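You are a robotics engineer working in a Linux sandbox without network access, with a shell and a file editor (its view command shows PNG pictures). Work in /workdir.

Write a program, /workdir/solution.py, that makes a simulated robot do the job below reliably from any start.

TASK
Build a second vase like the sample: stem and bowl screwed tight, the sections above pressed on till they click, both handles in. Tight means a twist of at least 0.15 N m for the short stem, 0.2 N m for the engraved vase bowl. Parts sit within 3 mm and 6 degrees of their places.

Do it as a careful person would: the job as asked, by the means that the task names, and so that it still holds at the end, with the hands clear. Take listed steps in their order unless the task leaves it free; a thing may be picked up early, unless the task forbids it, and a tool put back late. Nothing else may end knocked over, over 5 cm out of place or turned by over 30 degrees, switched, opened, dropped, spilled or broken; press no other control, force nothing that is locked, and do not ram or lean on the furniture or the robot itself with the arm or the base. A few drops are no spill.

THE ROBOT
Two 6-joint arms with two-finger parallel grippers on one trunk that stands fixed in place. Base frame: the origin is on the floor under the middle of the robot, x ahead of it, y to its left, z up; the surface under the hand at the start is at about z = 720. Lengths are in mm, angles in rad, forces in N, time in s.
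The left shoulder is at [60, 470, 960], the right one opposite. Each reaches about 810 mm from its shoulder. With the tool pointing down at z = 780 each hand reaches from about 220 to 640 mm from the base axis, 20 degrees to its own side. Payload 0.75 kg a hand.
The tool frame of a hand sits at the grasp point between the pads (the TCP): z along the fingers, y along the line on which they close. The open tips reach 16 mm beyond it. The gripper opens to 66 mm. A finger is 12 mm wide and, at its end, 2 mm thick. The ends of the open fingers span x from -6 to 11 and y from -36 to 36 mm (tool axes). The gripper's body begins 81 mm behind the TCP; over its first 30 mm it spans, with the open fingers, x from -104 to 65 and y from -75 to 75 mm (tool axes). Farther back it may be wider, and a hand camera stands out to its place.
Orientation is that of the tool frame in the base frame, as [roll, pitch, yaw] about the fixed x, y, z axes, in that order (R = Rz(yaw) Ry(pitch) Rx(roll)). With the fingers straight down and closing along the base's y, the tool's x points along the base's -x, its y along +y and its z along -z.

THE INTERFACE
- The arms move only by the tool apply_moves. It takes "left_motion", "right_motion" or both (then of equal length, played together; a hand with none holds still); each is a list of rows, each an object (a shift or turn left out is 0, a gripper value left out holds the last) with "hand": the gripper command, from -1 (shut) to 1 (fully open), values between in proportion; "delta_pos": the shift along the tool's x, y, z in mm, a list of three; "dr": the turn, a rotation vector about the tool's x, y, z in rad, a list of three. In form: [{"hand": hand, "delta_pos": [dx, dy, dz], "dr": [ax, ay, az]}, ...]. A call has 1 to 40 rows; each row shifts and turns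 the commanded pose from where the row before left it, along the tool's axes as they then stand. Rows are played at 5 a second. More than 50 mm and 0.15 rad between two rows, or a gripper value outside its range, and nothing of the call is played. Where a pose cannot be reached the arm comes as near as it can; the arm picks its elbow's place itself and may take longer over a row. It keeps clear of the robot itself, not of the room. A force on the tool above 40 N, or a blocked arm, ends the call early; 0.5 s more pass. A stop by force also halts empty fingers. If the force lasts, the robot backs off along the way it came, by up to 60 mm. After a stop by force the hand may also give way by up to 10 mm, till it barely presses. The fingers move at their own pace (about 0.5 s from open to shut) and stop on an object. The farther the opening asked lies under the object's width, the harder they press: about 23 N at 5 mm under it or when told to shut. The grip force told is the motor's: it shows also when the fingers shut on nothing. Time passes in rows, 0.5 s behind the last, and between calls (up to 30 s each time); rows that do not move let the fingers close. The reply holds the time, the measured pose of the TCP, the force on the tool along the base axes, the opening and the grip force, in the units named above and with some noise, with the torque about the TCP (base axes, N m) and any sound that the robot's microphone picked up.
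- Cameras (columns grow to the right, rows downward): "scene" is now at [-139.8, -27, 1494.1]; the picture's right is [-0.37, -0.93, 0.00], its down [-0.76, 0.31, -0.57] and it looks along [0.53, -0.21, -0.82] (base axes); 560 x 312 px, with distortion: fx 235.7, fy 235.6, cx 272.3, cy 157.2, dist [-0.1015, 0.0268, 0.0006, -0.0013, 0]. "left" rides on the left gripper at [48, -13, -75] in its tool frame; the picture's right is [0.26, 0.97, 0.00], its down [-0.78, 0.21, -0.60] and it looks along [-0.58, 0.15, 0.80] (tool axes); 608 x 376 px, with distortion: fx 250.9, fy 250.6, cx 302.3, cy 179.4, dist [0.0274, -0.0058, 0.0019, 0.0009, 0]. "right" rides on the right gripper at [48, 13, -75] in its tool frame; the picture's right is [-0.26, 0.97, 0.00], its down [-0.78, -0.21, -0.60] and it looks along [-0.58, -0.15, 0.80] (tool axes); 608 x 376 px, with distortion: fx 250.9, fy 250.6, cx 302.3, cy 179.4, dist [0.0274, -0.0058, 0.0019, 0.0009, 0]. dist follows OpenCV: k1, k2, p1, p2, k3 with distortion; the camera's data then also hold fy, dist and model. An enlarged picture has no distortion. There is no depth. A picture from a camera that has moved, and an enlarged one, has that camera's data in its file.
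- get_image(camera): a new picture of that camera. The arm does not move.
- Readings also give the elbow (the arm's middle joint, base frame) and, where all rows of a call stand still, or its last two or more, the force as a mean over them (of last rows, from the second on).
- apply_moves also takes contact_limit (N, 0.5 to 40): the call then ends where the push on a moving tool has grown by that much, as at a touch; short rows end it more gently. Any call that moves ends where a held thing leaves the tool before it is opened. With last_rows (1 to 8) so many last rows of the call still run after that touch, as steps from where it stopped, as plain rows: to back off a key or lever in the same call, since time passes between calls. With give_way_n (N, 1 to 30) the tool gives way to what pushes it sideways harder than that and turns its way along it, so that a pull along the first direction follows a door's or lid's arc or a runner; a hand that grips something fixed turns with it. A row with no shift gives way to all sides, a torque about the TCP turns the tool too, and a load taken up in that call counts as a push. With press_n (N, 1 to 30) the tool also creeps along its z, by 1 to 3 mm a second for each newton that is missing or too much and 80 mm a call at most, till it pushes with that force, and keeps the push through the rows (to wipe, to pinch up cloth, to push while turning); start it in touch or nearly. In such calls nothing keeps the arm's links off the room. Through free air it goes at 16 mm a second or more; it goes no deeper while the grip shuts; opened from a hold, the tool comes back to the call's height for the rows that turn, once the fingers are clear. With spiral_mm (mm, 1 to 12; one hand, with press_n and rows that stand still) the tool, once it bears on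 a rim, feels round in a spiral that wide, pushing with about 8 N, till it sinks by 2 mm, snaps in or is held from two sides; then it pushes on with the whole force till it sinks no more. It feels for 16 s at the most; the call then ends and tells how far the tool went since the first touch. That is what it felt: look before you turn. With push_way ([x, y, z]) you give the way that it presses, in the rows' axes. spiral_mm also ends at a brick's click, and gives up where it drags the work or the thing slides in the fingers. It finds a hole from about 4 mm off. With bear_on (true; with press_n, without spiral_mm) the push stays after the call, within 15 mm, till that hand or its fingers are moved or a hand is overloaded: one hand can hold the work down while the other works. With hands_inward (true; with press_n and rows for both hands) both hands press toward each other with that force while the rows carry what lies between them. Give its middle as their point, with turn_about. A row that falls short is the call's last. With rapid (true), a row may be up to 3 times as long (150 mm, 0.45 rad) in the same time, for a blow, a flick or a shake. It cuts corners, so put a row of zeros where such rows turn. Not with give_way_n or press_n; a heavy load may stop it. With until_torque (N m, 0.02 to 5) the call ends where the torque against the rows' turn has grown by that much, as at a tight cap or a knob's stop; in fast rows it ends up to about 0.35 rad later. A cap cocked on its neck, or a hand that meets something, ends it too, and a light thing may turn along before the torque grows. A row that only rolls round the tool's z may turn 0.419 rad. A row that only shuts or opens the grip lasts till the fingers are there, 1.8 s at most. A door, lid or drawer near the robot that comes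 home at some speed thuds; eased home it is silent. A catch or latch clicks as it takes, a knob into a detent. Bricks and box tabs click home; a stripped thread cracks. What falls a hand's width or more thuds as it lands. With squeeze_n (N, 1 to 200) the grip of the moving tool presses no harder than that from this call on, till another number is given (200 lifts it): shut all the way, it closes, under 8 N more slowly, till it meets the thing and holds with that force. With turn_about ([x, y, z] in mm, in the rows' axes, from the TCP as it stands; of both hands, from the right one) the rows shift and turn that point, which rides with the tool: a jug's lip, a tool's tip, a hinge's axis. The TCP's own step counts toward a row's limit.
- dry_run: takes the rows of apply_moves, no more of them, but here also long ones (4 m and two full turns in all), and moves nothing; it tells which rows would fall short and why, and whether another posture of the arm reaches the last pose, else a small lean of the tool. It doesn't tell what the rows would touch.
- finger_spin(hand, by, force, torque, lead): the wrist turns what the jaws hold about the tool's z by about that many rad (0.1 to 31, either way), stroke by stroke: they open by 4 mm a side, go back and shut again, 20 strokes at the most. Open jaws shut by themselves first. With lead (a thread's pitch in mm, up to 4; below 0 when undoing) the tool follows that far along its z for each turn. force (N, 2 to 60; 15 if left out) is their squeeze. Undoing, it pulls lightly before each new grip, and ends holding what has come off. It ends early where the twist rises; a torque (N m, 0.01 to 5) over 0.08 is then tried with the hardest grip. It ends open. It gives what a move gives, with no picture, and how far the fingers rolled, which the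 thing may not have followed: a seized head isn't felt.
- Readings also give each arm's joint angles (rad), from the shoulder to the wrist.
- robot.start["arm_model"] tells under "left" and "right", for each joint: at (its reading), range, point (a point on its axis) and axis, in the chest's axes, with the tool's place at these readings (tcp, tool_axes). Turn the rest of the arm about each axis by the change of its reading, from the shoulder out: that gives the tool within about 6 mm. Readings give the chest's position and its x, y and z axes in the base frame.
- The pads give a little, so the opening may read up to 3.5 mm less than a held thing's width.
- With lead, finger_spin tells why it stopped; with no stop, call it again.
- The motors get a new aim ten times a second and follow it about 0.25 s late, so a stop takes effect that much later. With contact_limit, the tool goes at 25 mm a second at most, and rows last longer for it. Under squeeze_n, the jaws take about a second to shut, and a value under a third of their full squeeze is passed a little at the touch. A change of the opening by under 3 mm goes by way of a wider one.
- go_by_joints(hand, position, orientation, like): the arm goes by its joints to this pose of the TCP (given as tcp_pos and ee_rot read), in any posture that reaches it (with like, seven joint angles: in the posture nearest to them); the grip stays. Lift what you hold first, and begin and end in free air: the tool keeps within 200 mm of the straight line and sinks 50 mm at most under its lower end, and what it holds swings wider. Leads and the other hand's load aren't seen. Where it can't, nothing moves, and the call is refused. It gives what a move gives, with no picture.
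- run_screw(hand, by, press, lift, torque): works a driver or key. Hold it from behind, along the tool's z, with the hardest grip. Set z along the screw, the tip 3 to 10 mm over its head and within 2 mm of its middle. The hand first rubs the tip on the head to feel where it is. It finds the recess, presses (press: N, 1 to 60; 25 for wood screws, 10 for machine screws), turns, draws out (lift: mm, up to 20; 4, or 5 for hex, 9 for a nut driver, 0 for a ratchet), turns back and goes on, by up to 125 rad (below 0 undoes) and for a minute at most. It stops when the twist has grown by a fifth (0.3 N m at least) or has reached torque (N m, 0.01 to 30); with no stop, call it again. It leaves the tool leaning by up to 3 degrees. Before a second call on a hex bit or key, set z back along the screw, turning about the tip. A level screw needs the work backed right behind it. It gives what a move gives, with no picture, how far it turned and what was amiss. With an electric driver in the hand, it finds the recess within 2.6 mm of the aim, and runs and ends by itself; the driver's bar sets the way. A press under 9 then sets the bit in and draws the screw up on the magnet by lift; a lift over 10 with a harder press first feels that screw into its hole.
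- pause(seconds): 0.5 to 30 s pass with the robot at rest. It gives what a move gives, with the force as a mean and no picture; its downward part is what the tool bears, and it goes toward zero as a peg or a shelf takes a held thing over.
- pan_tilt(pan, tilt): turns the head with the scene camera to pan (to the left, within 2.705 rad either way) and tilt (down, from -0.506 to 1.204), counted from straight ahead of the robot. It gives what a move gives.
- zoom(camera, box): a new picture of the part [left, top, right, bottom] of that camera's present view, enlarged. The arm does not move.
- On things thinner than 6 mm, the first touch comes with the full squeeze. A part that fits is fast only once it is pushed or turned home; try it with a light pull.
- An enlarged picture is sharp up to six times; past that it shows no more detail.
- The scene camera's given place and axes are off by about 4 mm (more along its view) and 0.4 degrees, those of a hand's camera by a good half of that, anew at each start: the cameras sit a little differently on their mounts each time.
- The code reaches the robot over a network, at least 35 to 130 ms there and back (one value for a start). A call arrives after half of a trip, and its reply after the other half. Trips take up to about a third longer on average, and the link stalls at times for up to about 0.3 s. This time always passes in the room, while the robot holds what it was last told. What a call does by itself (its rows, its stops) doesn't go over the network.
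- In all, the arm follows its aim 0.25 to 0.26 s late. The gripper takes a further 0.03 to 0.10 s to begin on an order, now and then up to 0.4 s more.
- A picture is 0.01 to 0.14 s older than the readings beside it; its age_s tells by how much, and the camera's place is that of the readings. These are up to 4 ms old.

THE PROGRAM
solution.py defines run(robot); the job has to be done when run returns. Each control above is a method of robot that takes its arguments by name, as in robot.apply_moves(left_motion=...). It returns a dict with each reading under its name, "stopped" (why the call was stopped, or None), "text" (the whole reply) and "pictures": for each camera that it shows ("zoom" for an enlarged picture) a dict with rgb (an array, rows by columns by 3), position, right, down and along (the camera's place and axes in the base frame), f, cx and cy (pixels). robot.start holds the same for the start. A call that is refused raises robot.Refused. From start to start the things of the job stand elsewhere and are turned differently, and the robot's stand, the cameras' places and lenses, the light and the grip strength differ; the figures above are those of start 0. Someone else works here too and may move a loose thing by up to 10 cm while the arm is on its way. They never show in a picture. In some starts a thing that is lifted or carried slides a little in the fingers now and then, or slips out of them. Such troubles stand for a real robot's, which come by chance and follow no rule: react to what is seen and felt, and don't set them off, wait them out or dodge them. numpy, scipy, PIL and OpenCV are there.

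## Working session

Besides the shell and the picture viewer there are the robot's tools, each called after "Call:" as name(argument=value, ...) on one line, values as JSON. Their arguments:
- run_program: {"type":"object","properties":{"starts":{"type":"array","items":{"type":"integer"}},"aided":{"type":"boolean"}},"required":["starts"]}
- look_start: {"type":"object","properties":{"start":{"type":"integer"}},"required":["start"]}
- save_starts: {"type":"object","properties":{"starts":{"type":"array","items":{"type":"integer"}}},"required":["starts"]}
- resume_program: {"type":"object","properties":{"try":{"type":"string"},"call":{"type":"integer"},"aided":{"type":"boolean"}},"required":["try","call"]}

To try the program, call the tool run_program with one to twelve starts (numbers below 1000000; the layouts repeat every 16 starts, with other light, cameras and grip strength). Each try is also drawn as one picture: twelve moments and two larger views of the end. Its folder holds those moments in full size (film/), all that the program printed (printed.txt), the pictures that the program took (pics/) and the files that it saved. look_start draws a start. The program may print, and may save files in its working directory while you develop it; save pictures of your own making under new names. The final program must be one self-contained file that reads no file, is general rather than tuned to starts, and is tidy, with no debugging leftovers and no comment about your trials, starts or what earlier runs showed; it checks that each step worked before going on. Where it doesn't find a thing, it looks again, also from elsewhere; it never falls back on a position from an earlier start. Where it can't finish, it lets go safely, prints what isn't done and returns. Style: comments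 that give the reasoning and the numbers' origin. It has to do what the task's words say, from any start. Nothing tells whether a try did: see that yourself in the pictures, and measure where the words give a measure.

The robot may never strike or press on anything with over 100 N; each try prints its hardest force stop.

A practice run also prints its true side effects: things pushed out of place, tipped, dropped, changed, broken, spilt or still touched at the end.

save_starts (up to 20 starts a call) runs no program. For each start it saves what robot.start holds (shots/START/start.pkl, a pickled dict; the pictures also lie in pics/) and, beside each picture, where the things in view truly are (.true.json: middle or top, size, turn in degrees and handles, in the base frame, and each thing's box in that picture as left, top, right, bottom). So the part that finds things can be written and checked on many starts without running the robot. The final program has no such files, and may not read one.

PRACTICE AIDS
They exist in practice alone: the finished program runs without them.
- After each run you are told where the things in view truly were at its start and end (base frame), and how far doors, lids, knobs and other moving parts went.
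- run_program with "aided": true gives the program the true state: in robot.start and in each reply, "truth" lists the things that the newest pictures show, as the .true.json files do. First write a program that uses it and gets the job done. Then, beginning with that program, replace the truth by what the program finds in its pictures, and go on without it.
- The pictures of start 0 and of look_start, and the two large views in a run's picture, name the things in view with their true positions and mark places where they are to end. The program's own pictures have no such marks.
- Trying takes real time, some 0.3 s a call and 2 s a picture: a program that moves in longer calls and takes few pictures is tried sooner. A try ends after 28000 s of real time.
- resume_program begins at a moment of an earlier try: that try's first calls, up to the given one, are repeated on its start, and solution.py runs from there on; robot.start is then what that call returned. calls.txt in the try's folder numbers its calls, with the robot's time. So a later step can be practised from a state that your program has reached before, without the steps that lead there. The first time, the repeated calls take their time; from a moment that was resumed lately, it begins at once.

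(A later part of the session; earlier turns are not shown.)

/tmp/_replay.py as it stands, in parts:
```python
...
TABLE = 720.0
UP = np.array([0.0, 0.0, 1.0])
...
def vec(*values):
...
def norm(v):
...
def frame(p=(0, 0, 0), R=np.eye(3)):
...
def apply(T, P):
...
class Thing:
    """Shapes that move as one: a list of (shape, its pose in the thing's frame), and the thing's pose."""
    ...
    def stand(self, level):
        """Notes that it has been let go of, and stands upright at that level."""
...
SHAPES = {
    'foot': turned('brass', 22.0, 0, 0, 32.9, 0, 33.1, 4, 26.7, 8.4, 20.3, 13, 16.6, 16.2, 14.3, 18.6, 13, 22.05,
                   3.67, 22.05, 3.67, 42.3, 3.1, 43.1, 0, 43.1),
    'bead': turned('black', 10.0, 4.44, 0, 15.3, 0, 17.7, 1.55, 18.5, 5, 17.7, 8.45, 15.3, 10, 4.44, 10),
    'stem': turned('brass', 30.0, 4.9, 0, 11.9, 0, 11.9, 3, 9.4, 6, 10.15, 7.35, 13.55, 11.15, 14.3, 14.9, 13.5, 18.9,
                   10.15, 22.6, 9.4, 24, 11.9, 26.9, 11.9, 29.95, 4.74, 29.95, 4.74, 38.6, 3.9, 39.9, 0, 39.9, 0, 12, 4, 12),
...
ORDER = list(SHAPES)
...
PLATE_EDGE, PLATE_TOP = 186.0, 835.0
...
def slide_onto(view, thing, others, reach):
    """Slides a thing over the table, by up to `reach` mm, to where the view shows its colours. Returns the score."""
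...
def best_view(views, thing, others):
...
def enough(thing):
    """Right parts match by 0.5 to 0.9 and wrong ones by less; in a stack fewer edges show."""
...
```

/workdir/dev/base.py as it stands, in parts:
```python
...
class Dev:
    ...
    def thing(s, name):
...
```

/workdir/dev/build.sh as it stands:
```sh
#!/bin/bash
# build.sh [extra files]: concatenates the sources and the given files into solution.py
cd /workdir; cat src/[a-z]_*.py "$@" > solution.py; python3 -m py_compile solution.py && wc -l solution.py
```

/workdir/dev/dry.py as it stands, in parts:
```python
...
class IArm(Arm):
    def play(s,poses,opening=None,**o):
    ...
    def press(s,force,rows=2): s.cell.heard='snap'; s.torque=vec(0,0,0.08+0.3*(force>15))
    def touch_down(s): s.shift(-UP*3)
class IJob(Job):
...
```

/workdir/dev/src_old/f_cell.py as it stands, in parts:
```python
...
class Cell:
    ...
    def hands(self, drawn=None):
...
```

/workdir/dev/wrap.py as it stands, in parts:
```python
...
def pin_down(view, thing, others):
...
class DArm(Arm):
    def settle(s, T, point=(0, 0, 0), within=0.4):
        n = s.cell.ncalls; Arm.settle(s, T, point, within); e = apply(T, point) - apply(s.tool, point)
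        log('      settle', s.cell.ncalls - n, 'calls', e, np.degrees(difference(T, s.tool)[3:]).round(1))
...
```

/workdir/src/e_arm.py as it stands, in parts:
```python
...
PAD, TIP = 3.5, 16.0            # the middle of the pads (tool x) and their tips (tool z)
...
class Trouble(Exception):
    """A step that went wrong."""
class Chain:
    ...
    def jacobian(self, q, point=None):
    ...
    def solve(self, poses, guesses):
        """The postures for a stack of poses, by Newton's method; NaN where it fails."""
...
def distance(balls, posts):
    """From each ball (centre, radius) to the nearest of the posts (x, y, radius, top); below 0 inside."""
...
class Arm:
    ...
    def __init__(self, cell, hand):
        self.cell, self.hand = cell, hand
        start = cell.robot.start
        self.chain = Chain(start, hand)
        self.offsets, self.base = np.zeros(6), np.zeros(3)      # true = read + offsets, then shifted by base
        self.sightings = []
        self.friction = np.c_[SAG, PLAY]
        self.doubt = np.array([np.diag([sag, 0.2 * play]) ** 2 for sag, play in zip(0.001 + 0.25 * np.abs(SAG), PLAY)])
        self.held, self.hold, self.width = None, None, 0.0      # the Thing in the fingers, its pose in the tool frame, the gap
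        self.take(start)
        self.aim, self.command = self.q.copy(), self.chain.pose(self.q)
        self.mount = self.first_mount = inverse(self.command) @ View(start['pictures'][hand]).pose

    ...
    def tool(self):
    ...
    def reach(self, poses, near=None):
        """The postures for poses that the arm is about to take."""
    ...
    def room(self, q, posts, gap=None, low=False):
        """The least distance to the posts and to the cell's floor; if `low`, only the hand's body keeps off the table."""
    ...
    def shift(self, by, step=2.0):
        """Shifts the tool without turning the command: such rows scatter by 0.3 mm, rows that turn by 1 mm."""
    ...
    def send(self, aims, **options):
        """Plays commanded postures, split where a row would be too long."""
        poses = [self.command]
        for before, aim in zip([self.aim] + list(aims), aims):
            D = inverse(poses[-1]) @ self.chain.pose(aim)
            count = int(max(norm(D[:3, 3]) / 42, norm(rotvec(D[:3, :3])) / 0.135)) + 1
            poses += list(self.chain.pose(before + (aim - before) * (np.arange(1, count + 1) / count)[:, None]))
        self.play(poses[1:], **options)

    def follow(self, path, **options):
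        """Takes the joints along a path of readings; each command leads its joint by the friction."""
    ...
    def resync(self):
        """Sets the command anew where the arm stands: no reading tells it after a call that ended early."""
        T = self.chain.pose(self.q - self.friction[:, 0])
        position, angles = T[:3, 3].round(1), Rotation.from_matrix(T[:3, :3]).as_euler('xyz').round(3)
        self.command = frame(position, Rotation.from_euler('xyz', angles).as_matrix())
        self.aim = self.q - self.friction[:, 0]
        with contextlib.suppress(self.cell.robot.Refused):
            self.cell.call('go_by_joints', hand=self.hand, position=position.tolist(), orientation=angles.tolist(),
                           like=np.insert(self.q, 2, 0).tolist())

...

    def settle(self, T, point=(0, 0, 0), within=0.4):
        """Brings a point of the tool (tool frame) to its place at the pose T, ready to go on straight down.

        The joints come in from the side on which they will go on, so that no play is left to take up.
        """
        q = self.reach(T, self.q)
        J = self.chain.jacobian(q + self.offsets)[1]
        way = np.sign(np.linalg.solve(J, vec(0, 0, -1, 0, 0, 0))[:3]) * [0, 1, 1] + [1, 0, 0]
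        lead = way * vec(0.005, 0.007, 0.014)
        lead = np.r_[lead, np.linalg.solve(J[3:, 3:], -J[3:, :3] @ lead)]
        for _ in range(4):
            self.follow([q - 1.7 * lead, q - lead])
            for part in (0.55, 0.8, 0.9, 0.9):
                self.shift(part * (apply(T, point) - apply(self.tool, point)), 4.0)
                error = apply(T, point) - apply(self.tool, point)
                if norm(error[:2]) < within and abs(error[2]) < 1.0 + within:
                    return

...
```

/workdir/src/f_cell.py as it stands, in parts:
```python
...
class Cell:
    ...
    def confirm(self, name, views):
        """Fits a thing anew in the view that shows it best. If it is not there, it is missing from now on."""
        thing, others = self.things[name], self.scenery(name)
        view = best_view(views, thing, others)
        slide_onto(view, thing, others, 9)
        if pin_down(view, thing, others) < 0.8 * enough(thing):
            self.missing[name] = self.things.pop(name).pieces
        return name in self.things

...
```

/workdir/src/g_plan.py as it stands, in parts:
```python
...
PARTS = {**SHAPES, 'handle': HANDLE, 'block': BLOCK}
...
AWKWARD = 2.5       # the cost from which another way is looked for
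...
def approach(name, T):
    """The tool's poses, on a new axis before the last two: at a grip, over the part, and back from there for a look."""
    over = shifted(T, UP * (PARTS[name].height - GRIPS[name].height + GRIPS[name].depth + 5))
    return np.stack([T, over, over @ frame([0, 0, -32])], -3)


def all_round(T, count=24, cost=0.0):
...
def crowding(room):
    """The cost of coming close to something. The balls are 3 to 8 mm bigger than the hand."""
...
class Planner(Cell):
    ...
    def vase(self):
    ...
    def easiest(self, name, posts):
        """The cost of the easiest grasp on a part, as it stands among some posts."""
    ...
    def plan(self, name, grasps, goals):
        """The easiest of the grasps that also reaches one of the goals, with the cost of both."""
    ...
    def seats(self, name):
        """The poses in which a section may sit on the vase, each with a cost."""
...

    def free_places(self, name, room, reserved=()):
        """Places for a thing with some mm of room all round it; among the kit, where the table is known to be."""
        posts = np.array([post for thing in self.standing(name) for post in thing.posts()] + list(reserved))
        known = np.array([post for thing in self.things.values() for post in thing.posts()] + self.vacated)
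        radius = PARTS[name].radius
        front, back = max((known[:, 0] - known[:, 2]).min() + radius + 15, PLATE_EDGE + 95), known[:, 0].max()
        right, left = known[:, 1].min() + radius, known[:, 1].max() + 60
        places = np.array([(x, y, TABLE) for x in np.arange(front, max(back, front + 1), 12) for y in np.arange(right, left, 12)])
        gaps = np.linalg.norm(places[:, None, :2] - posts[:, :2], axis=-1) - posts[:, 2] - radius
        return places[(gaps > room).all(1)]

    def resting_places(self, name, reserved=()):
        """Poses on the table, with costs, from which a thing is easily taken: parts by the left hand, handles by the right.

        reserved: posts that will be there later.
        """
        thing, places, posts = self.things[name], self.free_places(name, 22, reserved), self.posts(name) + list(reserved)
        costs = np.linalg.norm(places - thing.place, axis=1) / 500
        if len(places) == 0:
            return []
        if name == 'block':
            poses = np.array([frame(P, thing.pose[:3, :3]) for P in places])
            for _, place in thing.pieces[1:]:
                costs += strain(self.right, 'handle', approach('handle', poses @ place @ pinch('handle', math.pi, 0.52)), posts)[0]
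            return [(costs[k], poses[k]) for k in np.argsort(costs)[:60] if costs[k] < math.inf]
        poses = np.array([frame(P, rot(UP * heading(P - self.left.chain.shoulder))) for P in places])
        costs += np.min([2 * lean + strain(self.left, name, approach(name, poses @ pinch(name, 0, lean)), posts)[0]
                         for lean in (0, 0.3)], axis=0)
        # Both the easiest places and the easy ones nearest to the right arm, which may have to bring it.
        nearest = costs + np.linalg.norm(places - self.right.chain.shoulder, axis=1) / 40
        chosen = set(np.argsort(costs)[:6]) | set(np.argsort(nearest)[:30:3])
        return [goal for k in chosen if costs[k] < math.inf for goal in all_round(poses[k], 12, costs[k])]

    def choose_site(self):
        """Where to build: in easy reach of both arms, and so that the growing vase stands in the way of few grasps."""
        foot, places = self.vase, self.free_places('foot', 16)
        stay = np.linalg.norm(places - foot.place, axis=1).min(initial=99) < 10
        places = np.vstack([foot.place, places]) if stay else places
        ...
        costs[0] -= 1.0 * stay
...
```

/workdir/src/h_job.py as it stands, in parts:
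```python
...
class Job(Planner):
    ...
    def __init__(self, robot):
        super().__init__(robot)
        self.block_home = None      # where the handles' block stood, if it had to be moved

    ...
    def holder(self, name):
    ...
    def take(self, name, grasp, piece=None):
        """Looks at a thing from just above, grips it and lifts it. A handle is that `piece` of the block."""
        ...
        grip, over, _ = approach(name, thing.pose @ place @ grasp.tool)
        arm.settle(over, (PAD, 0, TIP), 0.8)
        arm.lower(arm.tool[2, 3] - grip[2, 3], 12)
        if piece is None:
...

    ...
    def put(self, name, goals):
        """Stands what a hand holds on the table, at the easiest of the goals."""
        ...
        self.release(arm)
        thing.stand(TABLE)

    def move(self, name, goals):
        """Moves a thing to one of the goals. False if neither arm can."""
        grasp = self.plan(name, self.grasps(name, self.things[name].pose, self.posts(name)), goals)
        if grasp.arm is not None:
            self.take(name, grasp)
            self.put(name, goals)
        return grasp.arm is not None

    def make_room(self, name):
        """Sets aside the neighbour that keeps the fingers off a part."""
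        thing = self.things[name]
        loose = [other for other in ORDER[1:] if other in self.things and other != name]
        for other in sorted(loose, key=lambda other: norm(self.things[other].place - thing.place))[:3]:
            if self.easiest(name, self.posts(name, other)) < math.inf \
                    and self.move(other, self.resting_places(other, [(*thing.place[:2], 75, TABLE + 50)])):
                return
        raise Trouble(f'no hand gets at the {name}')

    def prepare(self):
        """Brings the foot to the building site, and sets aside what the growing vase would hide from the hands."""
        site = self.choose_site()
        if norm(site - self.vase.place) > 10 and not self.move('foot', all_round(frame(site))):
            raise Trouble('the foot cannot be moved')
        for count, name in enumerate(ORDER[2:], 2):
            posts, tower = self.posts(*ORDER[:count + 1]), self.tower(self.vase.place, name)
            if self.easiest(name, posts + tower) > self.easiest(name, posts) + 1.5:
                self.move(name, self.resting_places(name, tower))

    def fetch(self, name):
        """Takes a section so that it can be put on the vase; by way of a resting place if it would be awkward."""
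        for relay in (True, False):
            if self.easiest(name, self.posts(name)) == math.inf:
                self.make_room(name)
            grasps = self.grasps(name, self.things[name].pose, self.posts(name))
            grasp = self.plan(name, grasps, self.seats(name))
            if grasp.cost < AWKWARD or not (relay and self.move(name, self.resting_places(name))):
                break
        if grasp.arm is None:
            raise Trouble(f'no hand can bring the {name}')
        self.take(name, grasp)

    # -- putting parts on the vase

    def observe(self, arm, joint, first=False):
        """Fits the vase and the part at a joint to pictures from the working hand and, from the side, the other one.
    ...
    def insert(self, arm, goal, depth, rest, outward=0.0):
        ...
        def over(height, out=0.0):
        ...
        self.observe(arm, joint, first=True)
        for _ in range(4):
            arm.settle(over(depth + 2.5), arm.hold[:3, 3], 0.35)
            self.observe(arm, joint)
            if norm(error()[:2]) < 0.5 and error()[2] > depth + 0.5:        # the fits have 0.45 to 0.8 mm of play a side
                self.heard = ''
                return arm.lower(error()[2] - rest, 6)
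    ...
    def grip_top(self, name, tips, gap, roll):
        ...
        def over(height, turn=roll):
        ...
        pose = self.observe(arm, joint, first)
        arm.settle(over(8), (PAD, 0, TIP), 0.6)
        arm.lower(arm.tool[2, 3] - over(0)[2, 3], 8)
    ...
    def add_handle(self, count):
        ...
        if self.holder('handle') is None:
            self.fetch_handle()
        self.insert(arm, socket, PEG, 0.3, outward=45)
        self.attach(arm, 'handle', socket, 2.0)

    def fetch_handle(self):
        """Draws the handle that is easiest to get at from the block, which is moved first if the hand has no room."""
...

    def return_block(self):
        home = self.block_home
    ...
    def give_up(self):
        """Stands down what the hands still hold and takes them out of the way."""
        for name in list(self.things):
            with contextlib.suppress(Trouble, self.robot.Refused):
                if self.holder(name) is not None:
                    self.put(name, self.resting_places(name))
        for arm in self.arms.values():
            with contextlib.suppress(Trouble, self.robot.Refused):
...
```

```bash
cd /workdir; python3 - <<'E'
p='src/e_arm.py'; s=open(p).read()
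a=s.index("    def settle(self"); b=s.index("    def touch_down")
s=s[:a]+'''    def settle(self, T, point=(0, 0, 0), within=0.6):
        """Brings a point of the tool (tool frame) over its place at the pose T, ready to go on straight down.

        The joints come in from the side on which they will go on, so that no play is left to take up.
        """
        q = self.reach(T, self.q)
        J = self.chain.jacobian(q + self.offsets)[1]
        joints = np.linalg.inv(J)[:3, :3]       # of the three big joints, per mm of shift
        for _ in range(4):
            if self.way is None or not self.creep(apply(T, point), point, within, joints):
                way = np.sign(joints @ -UP) * [0, 1, 1] + [1, 0, 0]
                lead = way * vec(0.005, 0.007, 0.014)
                lead = np.r_[lead, np.linalg.solve(J[3:, 3:], -J[3:, :3] @ lead)]
                self.follow([q - 1.7 * lead, q - lead])
                self.shift(0.55 * (apply(T, point) - apply(self.tool, point)), 4.0)
                self.way = way
            else:
                return

    def creep(self, goal, point, within, joints):
        """Takes the point to the goal in small steps, give or take 2 mm of height. False if the arm has to back up.

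        Each step slips by about 0.5 mm more or less than told. Shoulder and elbow only go on the way they came,
        which costs height; the first joint may turn back through its play.
        """
        for _ in range(7):
            error = goal - apply(self.tool, point)
            if error[2] > 1.2:
                return False
            if norm(error[:2]) < within and error[2] > -2.5:
                return True
            aside = 0.8 * error * [1, 1, 0]
            sink = max(*(-(joints @ aside) / (joints @ -UP))[1:], -0.8 * error[2] - 1.2)
            if sink + error[2] > 1.2 or norm(aside) > 5:
                return False
            turn = (joints @ aside)[0]
            if turn * self.way[0] < -0.0005:
                self.way[0] *= -1
                aside += np.linalg.solve(joints, vec(self.way[0] * 1.7 * self.friction[0, 1], 0, 0))
            self.shift(aside - UP * sink, 4.0)
        return False

    def lower(self, by, stride):
        """Shifts straight down from a settled pose, `stride` mm to a call, and checks that nothing is in the way."""
        start, force, told = self.tool[2, 3], self.force[2], 0.0
        for _ in range(int(by / stride) + 3):
            left = by - (start - self.tool[2, 3])
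            if left < 0.6:
                return
            told += min(stride, 0.9 * left)
            self.shift(-UP * min(stride, 0.9 * left), stride / 4)
            lag = told - (start - self.tool[2, 3])      # up to 4 mm in free air; each mm more takes about 2 N
            if lag > 9 or lag > 3.5 and self.force[2] > force + 5 and by - (start - self.tool[2, 3]) > 2:
                raise Trouble(f'something is in the way of the {self.hand} hand')

'''+s[b:]
s=s.replace('''        """Plays commanded postures, split where a row would be too long."""
        poses = [self.command]
''','''        """Plays commanded postures, split where a row would be too long."""
        poses, self.way = [self.command], None
''')
s=s.replace('''        self.take(start)
        self.aim''','''        self.way = None                                         # in which the big joints last went while settling
        self.take(start)
        self.aim''')
s=s.replace('''        self.aim = self.q - self.friction[:, 0]
        with''','''        self.aim, self.way = self.q - self.friction[:, 0], None
        with''')
open(p,'w').write(s)

p='src/f_cell.py'; s=open(p).read()
s=s.replace('''        view = best_view(views, thing, others)
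        slide_onto(view, thing, others, 9)
        if pin_down(view, thing, others) < 0.8 * enough(thing):''','''        thing.stand(TABLE)
        view = best_view(views, thing, others)
        slide_onto(view, thing, others, 9)
        if pin_down(view, thing, others) < 0.5 * enough(thing):''')
open(p,'w').write(s)

p='src/g_plan.py'; s=open(p).read()
s=s.replace('''over @ frame([0, 0, -32])], -3)''','''over @ frame([0, 0, -78 if name == 'block' else -32])], -3)''')
a=s.index("    def free_places(self"); b=s.index("    def resting_places")
s=s[:a]+'''    def free_places(self, name, room, posts):
        """Places for a thing with some mm of room to the posts; among the kit, where the table is known to be."""
        known = np.array([post for thing in self.things.values() for post in thing.posts()] + self.vacated)
        radius = PARTS[name].radius
        front, back = max((known[:, 0] - known[:, 2]).min() + radius + 15, PLATE_EDGE + 95), known[:, 0].max()
        right, left = known[:, 1].min() + radius, known[:, 1].max() + 60
        places = np.array([(x, y, TABLE) for x in np.arange(front, max(back, front + 1), 12) for y in np.arange(right, left, 12)])
        return places[distance(np.c_[places, np.full(len(places), radius)], posts) > room]

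'''+s[b:]
s=s.replace('''        thing, places, posts = self.things[name], self.free_places(name, 22, reserved), self.posts(name) + list(reserved)
''','''        thing, posts = self.things[name], self.posts(name) + list(reserved)
        places = self.free_places(name, 22, posts)
''')
a=s.index("    def choose_site(self")
s=s[:a]+'''    def on_site(self, name, places):
        """Whether a loose part would have to make way for the foot at each of the places."""
        return np.linalg.norm((places - self.things[name].place)[..., :2], axis=-1) < SHAPES['foot'].radius + SHAPES[name].radius + 16

    def choose_site(self):
        """Where to build: in easy reach of both arms, and so that the growing vase stands in the way of few parts."""
        foot, places = self.vase, self.free_places('foot', 16, self.posts(*ORDER))
        places = np.vstack([foot.place, places])
        to_left, to_right = (np.linalg.norm((places - arm.chain.shoulder)[:, :2], axis=1) for arm in self.arms.values())
        # Beyond 490 mm the left hand can't stand upright over the mouth, beyond 675 the right can't bring a handle.
        costs = (np.maximum(to_left - 450, 0) + np.maximum(to_right - 630, 0) + 20 * np.maximum(to_left - 485, 0)
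                 + 20 * np.maximum(to_right - 670, 0)) / 40 + self.whim * self.random.random(len(places))
        costs[0] -= 1.0
        # The left hand has to swing all round while it screws.
        costs += crowding(distance(np.c_[places + UP * 165, 90 + 0 * costs], self.posts(*ORDER)) + 14) * 3
        order = np.argsort(costs)[:120]
        for count, name in enumerate(ORDER[1:], 1):
            grasps = self.grasps(name, self.things[name].pose, self.posts(*ORDER[:count + 1]))[:200:2]
            prices, balls = np.array([grasp.cost for grasp in grasps]), np.array([grasp.balls for grasp in grasps])
            for k in order:
                if self.on_site(name, places[k]):
                    costs[k] += 1.5 * AWKWARD
                elif grasps:
                    extra = np.min(prices + crowding(distance(balls, self.tower(places[k], name)).min((1, 2)))) - prices[0]
                    costs[k] += min(extra, AWKWARD)     # at worst the part is set aside first
        return places[order[np.argmin(costs[order])]]
'''
open(p,'w').write(s)

p='src/h_job.py'; s=open(p).read()
a=s.index("    def move(self, name, goals)"); b=s.index("    # -- putting parts on the vase")
s=s[:a]+'''    def move(self, name, goals):
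        """Moves a thing to one of the goals. False if neither arm can."""
        if self.holder(name) is None:
            grasp = self.plan(name, self.grasps(name, self.things[name].pose, self.posts(name)), goals)
            if grasp.arm is None:
                return False
            self.take(name, grasp)
        self.put(name, goals)
        return True

    def set_aside(self, name, reserved=()):
        return self.move(name, self.resting_places(name, reserved))

    def make_room(self, name):
        """If no hand gets at a part, sets aside the neighbour that is in the way."""
        if self.holder(name) is not None or self.easiest(name, self.posts(name)) < math.inf:
            return
        place = self.things[name].place
        loose = [other for other in ORDER[1:] if other in self.things and other != name]
        for other in sorted(loose, key=lambda other: norm(self.things[other].place - place))[:3]:
            if self.easiest(name, self.posts(name, other)) < math.inf and self.set_aside(other, [(*place[:2], 75, TABLE + 50)]):
                return
        raise Trouble(f'no hand gets at the {name}')

    def prepare(self):
        """Brings the foot to the building site, and sets aside what the growing vase would hide from the hands."""
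        if self.site is None or self.whim and self.holder('foot') is None:
            self.site = self.choose_site()
        for name in ORDER[1:]:
            if self.on_site(name, self.site) and self.holder('foot') is None:
                self.make_room(name)
                self.set_aside(name, self.tower(self.site, 'mouth'))
        if self.holder('foot') is not None or norm(self.site - self.vase.place) > 10:
            self.make_room('foot')
            if not self.move('foot', all_round(frame(self.site))):
                raise Trouble('the foot cannot be brought to its place')
        for count, name in enumerate(ORDER[2:], 2):
            posts, tower = self.posts(*ORDER[:count + 1]), self.tower(self.vase.place, name)
            if self.easiest(name, posts + tower) > self.easiest(name, posts) + 1.5:
                self.set_aside(name, tower)

    def fetch(self, name):
        """Takes a section so that it can be put on the vase; by way of a resting place if it would be awkward."""
        for relay in (True, False):
            self.make_room(name)
            grasp = self.plan(name, self.grasps(name, self.things[name].pose, self.posts(name)), self.seats(name))
            if grasp.cost < AWKWARD or not (relay and self.set_aside(name)):
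                break
        if grasp.arm is None:
            raise Trouble(f'no hand can bring the {name}')
        self.take(name, grasp)

'''+s[b:]
s=s.replace("""        self.block_home = None  ""","""        self.site = None            # where the vase is to be built
        self.block_home = None  """)
s=s.replace("""        for _ in range(4):
            arm.settle(over(depth + 2.5), arm.hold[:3, 3], 0.35)
            self.observe(arm, joint)
            if norm(error()[:2]) < 0.5 and error()[2] > depth + 0.5:        # the fits have 0.45 to 0.8 mm of play a side
""","""        within = 0.45 if outward else 0.7       # a peg has 0.45 mm of play a side; chamfers lead a section in from 1.2 mm
        for _ in range(5):
            arm.settle(over(depth + 2.2), arm.hold[:3, 3], 0.8 * within)
            self.observe(arm, joint)
            if norm(error()[:2]) < within and error()[2] > depth + 0.3:
""")
s=s.replace("arm.settle(over, (PAD, 0, TIP), 0.8)","arm.settle(over, (PAD, 0, TIP), 1.0)").replace("arm.settle(over(8), (PAD, 0, TIP), 0.6)","arm.settle(over(7), (PAD, 0, TIP), 0.8)")
s=s.replace("""            self.fetch_handle()
""","""            self.fetch_handle([(0.0, self.vase.pose @ socket)])
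""")
a=s.index("    def fetch_handle"); b=s.index("    def return_block")
s=s[:a]+'''    def fetch_handle(self, goals):
        """Draws the handle that is easiest to get at from the block, which is moved first if the hand has no room."""
        for may_move in (True, False):
            block, choices = self.things['block'], []
            for piece in block.pieces[1:]:
                rest = Thing([other for other in block.pieces if other is not piece], block.pose)
                grasps = self.grasps('handle', block.pose @ piece[1], self.posts('block') + rest.posts())
                choices.append((self.plan('handle', grasps, goals), piece))
            grasp, piece = min(choices, key=lambda choice: choice[0].cost)
            if grasp.arm is not None:
                return self.take('handle', grasp, piece)
            self.block_home = block.pose if self.block_home is None else self.block_home
            if not (may_move and self.set_aside('block')):
                break
        raise Trouble('the hand gets at no handle')

'''+s[b:]
s=s.replace("""        for name in list(self.things):
            with contextlib.suppress(Trouble, self.robot.Refused):
                if self.holder(name) is not None:
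                    self.put(name, self.resting_places(name))
""","""        for name in list(self.things):
            with contextlib.suppress(Trouble, self.robot.Refused):
                if self.holder(name) is not None:
                    self.set_aside(name)
""")
open(p,'w').write(s)
E
sed -i 's/    def settle(s, T, point=(0, 0, 0), within=0.4):/    def settle(s, T, point=(0, 0, 0), within=0.6):/' dev/wrap.py
cd dev; (timeout 550 python3 dry.py 0 1 2 3 4 5 6 7 > /tmp/d1.txt 2>&1 &  timeout 550 python3 dry.py 8 9 10 11 12 13 14 15 > /tmp/d2.txt 2>&1; wait); cat /tmp/d1.txt /tmp/d2.txt | sed 's/(w2[47]0,0.44)//g' | cut -c1-500
```

```text
0 foot:l0.30/0.6 >[393 116] bea  stem:r0.60/1.8   bowl:r0.60/1.5  band:l-0.20/1.0 mou >[569 220] shoulder:l0.45/1.5 collar:r0.72/1.8 nec knop:r0.72/2.1 mou handle:r0.52/0.6 turn3.1 block:r-0.00/1.9 >[ 465 -196] handle:r0.52/0.6 block:r-0.00/1.2 >[ 493 -246] | 12s cpu, 378 calls 3555 rows
1 foot:l0.60/1.8 >[390 116] nec >[490 216] bead:r0.60/4.4 >[375 -67] bea  ste   bowl:r0.60/1.8  band:l-0.00/0.9 sho col nec knop:r0.72/2.3 mouth:l0.72/2.0 handle:r0.52/0.7 turn3.1 handle:r0.52/1.7 | 19s cpu, 361 calls 3285 rows
2 ban >[481 124] foot:l0.30/0.7 >[352  91] bead:r0.30/1.1  ste   bowl:r0.30/1.2   ban sho collar:l0.30/2.3 nec kno mou handle:r0.52/0.4 turn3.1 handle:r0.52/0.4 | 17s cpu, 344 calls 2905 rows
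3 bea >[440 192] foot:l-0.00/0.0 >[299  86] bea  ste bowl:r0.15/0.8   ban sho col nec kno mou handle:r0.52/0.4 turn3.1 handle:r0.42/0.4 | 14s cpu, 339 calls 2586 rows
4 foot:r0.45/1.0 >[375 104] nec >[355 300] bead:r0.45/1.4 (w240,0.56) ste   bowl:r0.45/0.9  ban shoulder:l0.45/1.5 col nec knop:r0.60/1.9 mou handle:r0.52/0.7 turn3.1 handle:r0.42/0.9 | 14s cpu, 348 calls 3052 rows
5 foot:l-0.00/0.0 >[287  50] bead:r0.15/0.6  ste  bow ban sho col nec kno mou handle:r0.52/0.5 turn3.1 handle:r0.42/1.7 | 16s cpu, 326 calls 2688 rows
6 mou >[293 232] foot:r0.30/0.7 >[281 104] bead:r-0.20/1.2 (w240,0.56) ste  bowl:r0.30/0.6   band:l0.45/1.0 sho col nec knop:r0.60/1.8 mou handle:r0.52/0.7 turn3.1 handle:r0.52/0.8 | 22s cpu, 349 calls 3327 rows
7 foot:l-0.00/0.0 >[357  86] knop:l-0.00/1.6 >[353 213] bea (w240,0.56) ste   bow  ban sho col nec kno mou handle:r0.52/0.5 turn3.1 handle:r0.42/0.6 | 16s cpu, 341 calls 2713 rows
8 foot:l-0.00/0.0 >[352 110] kno >[478 141] bea  ste   bow  ban sho col nec kno mou handle:r0.52/0.6 turn3.1 handle:r0.52/0.6 | 13s cpu, 341 calls 2570 rows
9 ste >[361 233] col >[495 127] foot:r0.45/1.0 >[368 108] kno >[543 187] bea  ste  bowl:r0.60/3.4 >[448  56] bow ban sho col nec kno mou handle:r0.52/0.6 turn3.1 handle:r0.52/0.7 | 16s cpu, 383 calls 3022 rows
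10 foot:l-0.00/0.0 >[389 110] col >[353 249] bead:l-0.40/1.5  ste   bow  ban sho col neck:l-0.20/1.0 kno mou handle:r0.52/0.7 turn3.1 handle:r0.52/0.8 | 19s cpu, 344 calls 2894 rows
11 ban >[492 343] foot:l0.15/0.3 >[339 106] bead:r0.15/1.5 >[433  -5] bea  ste  bow   ban sho col nec knop:r0.60/1.9 mou block:r-0.00/1.7 >[387  -2] handle:r0.52/0.4 !![put in the first handle: the right arm finds no way go<take<take] handle:r0.52/0.4 turn3.1 handle:r0.52/0.4 block:r-0.00/1.7 >[ 447 -158] | 19s cpu, 386 calls 3290 rows
12 foot:l-0.00/0.0 >[330  88] bea  ste bow ban sho col nec kno mou handle:r0.52/0.5 turn3.1 handle:r0.42/0.6 | 14s cpu, 324 calls 2414 rows
13 ban >[425 161] foot:r0.15/0.3 >[317  68] bea  stem:r0.15/0.3   bowl:r0.15/0.4   ban sho col nec kno mou handle:r0.52/0.8 turn3.1 handle:r0.52/0.8 | 18s cpu, 348 calls 3090 rows
14 foot:l0.30/1.4 >[281  82] shoulder:l-0.00/1.7 >[281 306] bead:l-0.40/2.0 (w270,0.56) ste  bow ban sho col nec knop:r-0.40/3.1 >[425  41] kno mou handle:r0.52/0.7 turn3.1 handle:r0.42/1.6 | 19s cpu, 354 calls 2820 rows
15 nec >[305 208] foot:l-0.00/0.0 >[281  48] bead:r-0.00/0.0  ste  bowl:r-0.00/0.3   ban sho collar:l-0.40/1.7 nec kno mou handle:r0.52/0.7 turn3.1 handle:r0.52/0.8 | 17s cpu, 345 calls 2974 rows
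```

```bash
cd /workdir; dev/build.sh dev/wrap.py
```

```text
2175 solution.py
```

Call:
run_program(starts=[0,5], aided=true)

```text
start 0: the program ran to its end; ended at 1518 s after 849 calls; force stops 0; side effects: none; picture: runs/028_start0/film.png
truly, at the start (base frame, mm): vase foot middle [467.0, -12.0, 741.0], turned -84.0 degrees; black foot bead middle [481.0, 95.0, 725.0], turned 109.0 degrees; scroll handle middle [519.0, -257.0, 773.0], turned -98.0 degrees; scroll handle middle [464.0, -249.0, 773.0], turned -98.0 degrees; short stem middle [477.0, -99.0, 740.0], turned 179.0 degrees; engraved vase bowl middle [626.0, -154.0, 748.0], turned -176.0 degrees; copper band middle [375.0, 28.0, 731.0], turned 85.0 degrees; lugged shoulder middle [562.0, 83.0, 745.0], turned 176.0 degrees; copper collar middle [543.0, 6.0, 730.0], turned 76.0 degrees; black neck middle [503.0, 227.0, 741.0], turned 90.0 degrees; round knop middle [406.0, -152.0, 734.0], turned 1.0 degrees; fluted mouth middle [548.0, 166.0, 743.0], turned -94.0 degrees; handle block middle [493.0, -246.0, 732.0], turned -8.0 degrees; sample vase middle [605.0, -315.0, 864.0], turned -90.0 degrees; sample sign middle [525.0, -335.0, 733.0], turned -90.0 degrees
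truly, at the end (base frame, mm): vase foot middle [387.0, 122.0, 741.0], turned -32.0 degrees; black foot bead middle [387.0, 123.0, 747.0], turned 160.0 degrees; scroll handle middle [368.0, 88.0, 905.0], turned -119.0 degrees; scroll handle middle [406.0, 156.0, 905.0], turned 61.0 degrees; short stem middle [387.0, 122.0, 772.0], turned -53.0 degrees; engraved vase bowl middle [387.0, 122.0, 810.0], turned 10.0 degrees; copper band middle [387.0, 122.0, 843.0], turned -80.0 degrees; lugged shoulder middle [387.0, 122.0, 873.0], turned 61.0 degrees; copper collar middle [387.0, 122.0, 902.0], turned -87.0 degrees; black neck middle [387.0, 122.0, 927.0], turned -112.0 degrees; round knop middle [387.0, 122.0, 956.0], turned -51.0 degrees; fluted mouth middle [387.0, 122.0, 986.0], turned 61.0 degrees; sample vase middle [605.0, -315.0, 864.0], turned -90.0 degrees
441 add ('collar',) Trouble: the collar is not where it was
468 add ('collar',) Trouble: the right arm stopped: stopped in row 20 (right hand): the held thing left the tool; the commanded pose is now the measured one
707 add_handle (1,) Trouble: the part does not come to rest over its place
785 add_handle (2,) Trouble: the right arm stopped: stopped in row 3 (right hand): the held thing left the tool; the commanded pose is now the measured one
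The vase is built.
 849 1518 END real 2086 cpu 94

start 5: the program ran to its end; ended at 1176 s after 692 calls; force stops 0; side effects: none; picture: runs/028_start5/film.png
truly, at the start (base frame, mm): vase foot middle [481.0, 83.0, 741.0], turned 111.0 degrees; black foot bead middle [394.0, -99.0, 725.0], turned 18.0 degrees; scroll handle middle [439.0, -17.0, 773.0], turned -74.0 degrees; scroll handle middle [385.0, -33.0, 773.0], turned -74.0 degrees; short stem middle [373.0, 114.0, 740.0], turned 153.0 degrees; engraved vase bowl middle [514.0, 313.0, 748.0], turned 9.0 degrees; copper band middle [269.0, 177.0, 731.0], turned 57.0 degrees; lugged shoulder middle [417.0, 272.0, 745.0], turned -104.0 degrees; copper collar middle [509.0, 230.0, 730.0], turned -83.0 degrees; black neck middle [405.0, 361.0, 741.0], turned -127.0 degrees; round knop middle [290.0, 284.0, 734.0], turned -80.0 degrees; fluted mouth middle [300.0, 405.0, 743.0], turned -80.0 degrees; handle block middle [410.0, -18.0, 732.0], turned 16.0 degrees; sample vase middle [505.0, -165.0, 864.0], turned -90.0 degrees; sample sign middle [425.0, -185.0, 733.0], turned -90.0 degrees; spanner middle [620.0, 250.0, 725.0], turned -85.0 degrees
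truly, at the end (base frame, mm): vase foot middle [268.0, 57.0, 741.0], turned -25.0 degrees; black foot bead middle [269.0, 57.0, 747.0], turned -164.0 degrees; scroll handle middle [256.0, 20.0, 905.0], turned -109.0 degrees; scroll handle middle [281.0, 94.0, 905.0], turned 71.0 degrees; short stem middle [268.0, 57.0, 772.0], turned -4.0 degrees; engraved vase bowl middle [268.0, 57.0, 810.0], turned 42.0 degrees; copper band middle [268.0, 57.0, 843.0], turned -138.0 degrees; lugged shoulder middle [268.0, 57.0, 873.0], turned 71.0 degrees; copper collar middle [268.0, 57.0, 902.0], turned 66.0 degrees; black neck middle [268.0, 57.0, 927.0], turned 8.0 degrees; round knop middle [268.0, 57.0, 956.0], turned 83.0 degrees; fluted mouth middle [268.0, 57.0, 986.0], turned 71.0 degrees
The vase is built.
 692 1176 END real 1683 cpu 87
```

```bash
cd /workdir; ls -l --time-style=full-iso runs/028_start0/log.txt runs/028_start5/log.txt; grep -v "learn\|confirm.*True.*err" runs/028_start0/log.txt | cut -c1-200 | sed 's/  */ /g' | awk '$1>=395 && $1<=530'
```

```text
-rw-r--r-- 1 agent agent 29414 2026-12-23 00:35:51.073516721 +0000 runs/028_start0/log.txt
-rw-r--r-- 1 agent agent 25213 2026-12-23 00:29:08.350421874 +0000 runs/028_start5/log.txt
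 398 733 touch [ 0.38 -0.56 -2.64] F [-2.8 1.8 7. ]
 401 738 put mouth [579.28 211.27 720. ]
 401 738 take shoulder left lean 0.45 cost 1.4
 410 750 settle 7 calls [-0.07 0.02 0.17] [ 0. -0.1 -0.1]
 415 757 lower 51.5 [-4.44 0.37 0.1 ] F [-2.9 3.9 2.9]
 416 758 close gap 56.9 of 57.4 hold [ 3.04 1.17 20.73]
 420 772 watch right True moved far 242 slope 0.30
 421 772 regard 0.84 [-0.34 -0.87 -0.98] [ 0.1 -0.5 -0.2]
 424 773 observe first vase 761:0.81 top 682:0.80 fing 0.97 part 400:0.85 slid [0.2 0. 0. ] vase [ 0.1 0. -0.2] cam [ 0.8 -0.8 0.6] rel [ 0.27 -1.74] z 147.7 tilt 0.5
 427 778 settle 3 calls [-0.4 0.2 -1.27] [ 0.3 -0.1 -0.1]
 429 778 observe vase 469:0.90 top 415:0.89 fing 0.98 part 463:0.85 slid [ 0. -0. -0.1] vase [ 0.2 -0.3 0.2] cam [ 0.9 -1.2 0.7] rel [0.19 0.07] z 137.4 tilt 0.3
 431 781 lower 7.9 [-0.54 -0.03 0.05] F [ 0.4 -1.1 -0.5]
 432 782 # apply_moves heard: snap
 432 782 press 6 [-0.26 1.16 -1.57] F [3.1 0.2 6.2]
 433 783 press 9 [-0.12 0.7 -0.05] F [4.8 0.2 8.1]
 435 783 observe vase 271:0.98 top 215:0.99 fing 0.99 part 515:0.82 slid [-0.6 0.1 -0.1] vase [-1.3 1.5 -0.1] cam [ 0.5 -0.9 0.5] rel [0.05 0.16] z 128.0 tilt 0.1
 438 789 STEP 9 put on the collar real 1082
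 438 789 take collar right lean 0.72 cost 2.0
 441 801 confirm collar False match 0.00 moved err 
 441 801 TROUBLE the collar is not where it was take < take < fetch < add < logged
 441 801 RECOVER
 454 827 seek found [('collar', [545.0, -68.0])] missing []
 454 827 take collar right lean 0.60 cost 1.8
 461 844 settle 4 calls [-0.11 0.68 -1.49] [ 0.3 -0.4 0.6]
 464 848 lower 23.6 [-0.27 1.21 0.47] F [-2.9 -2.4 1.3]
 465 849 close gap 30.3 of 30.7 hold [ 8.4 -0.93 18.51]
 467 856 # apply_moves heard: thud | stopped in row 20 (right hand): the held thing left the tool; the commanded pose is now the measured one
 468 856 TROUBLE the right arm stopped: stopped in row 20 (right hand): the held thing left the tool; the commanded pose is now the measured one play < send < follow < travel < go < come_over
 468 856 RECOVER
 478 870 confirm collar False match 0.00 moved err 
 478 870 seek found [('collar', [613.0, 92.0])] missing []
 478 870 take collar left lean 0.60 cost 1.8
 488 890 settle 7 calls [-0.54 -0.21 -1.7 ] [-0.3 0. 0.2]
 492 894 lower 23.8 [-0.59 -1.26 -0.05] F [-3.8 3.1 1.7]
 493 896 close gap 31.3 of 30.7 hold [ 8.26 0.65 18.02]
 497 915 watch right True moved far 240 slope 0.14
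 498 915 regard 0.92 [-0.28 -0.37 0.04] [ 0.2 -0.1 -0. ]
 501 917 observe first vase 537:0.89 top 526:0.89 fing 0.89 part 353:0.90 slid [ 0. -0. -0.1] vase [-1.3 -1.2 1.9] cam [ 0.8 -1.4 0.2] rel [0.19 2.16] z 185.1 tilt 0.9
 504 921 settle 3 calls [ 0.17 0.04 -0.6 ] [-0.4 -0.5 0.1]
 506 921 observe vase 459:0.86 top 452:0.86 fing 0.89 part 341:0.90 slid [-0. 0. 0.] vase [ 0.1 -0. -0.2] cam [ 0.7 -1.7 -0.2] rel [-0.2 -0.06] z 181.2 tilt 0.7
 508 925 lower 8.7 [ 0.08 -0.57 0.38] F [0.7 1.4 2.7]
 509 926 # apply_moves heard: snap
 509 926 press 6 [-0.47 1.69 -1.18] F [ 2.2 -2.2 5.3]
 510 927 press 9 [-0.49 0.38 0.03] F [ 3.2 -2.9 7.9]
 512 927 observe vase 312:0.88 top 292:0.88 fing 0.90 part 339:0.91 slid [-0.1 -0. 0. ] vase [-0.9 1.3 0.2] cam [ 0.5 -1.3 0.3] rel [-0.21 0.26] z 171.5 tilt 0.5
 515 933 STEP 10 put on the neck real 1262
 515 933 take neck left lean -0.00 cost 0.1
 520 943 settle 3 calls [ 0.32 0.04 -1.18] [ 0. 0.1 -0.1]
 524 948 lower 39.0 [-2.31 -0.33 0.08] F [-0.5 -0.4 0.2]
 525 950 close gap 23.5 of 22.9 hold [ 0.57 1.43 25.84]
 527 958 watch right True stays far 236 slope 0.07
 528 958 regard 0.88 [ 0.12 -1.23 0.26] [ 0.4 -0.2 0.1]
```

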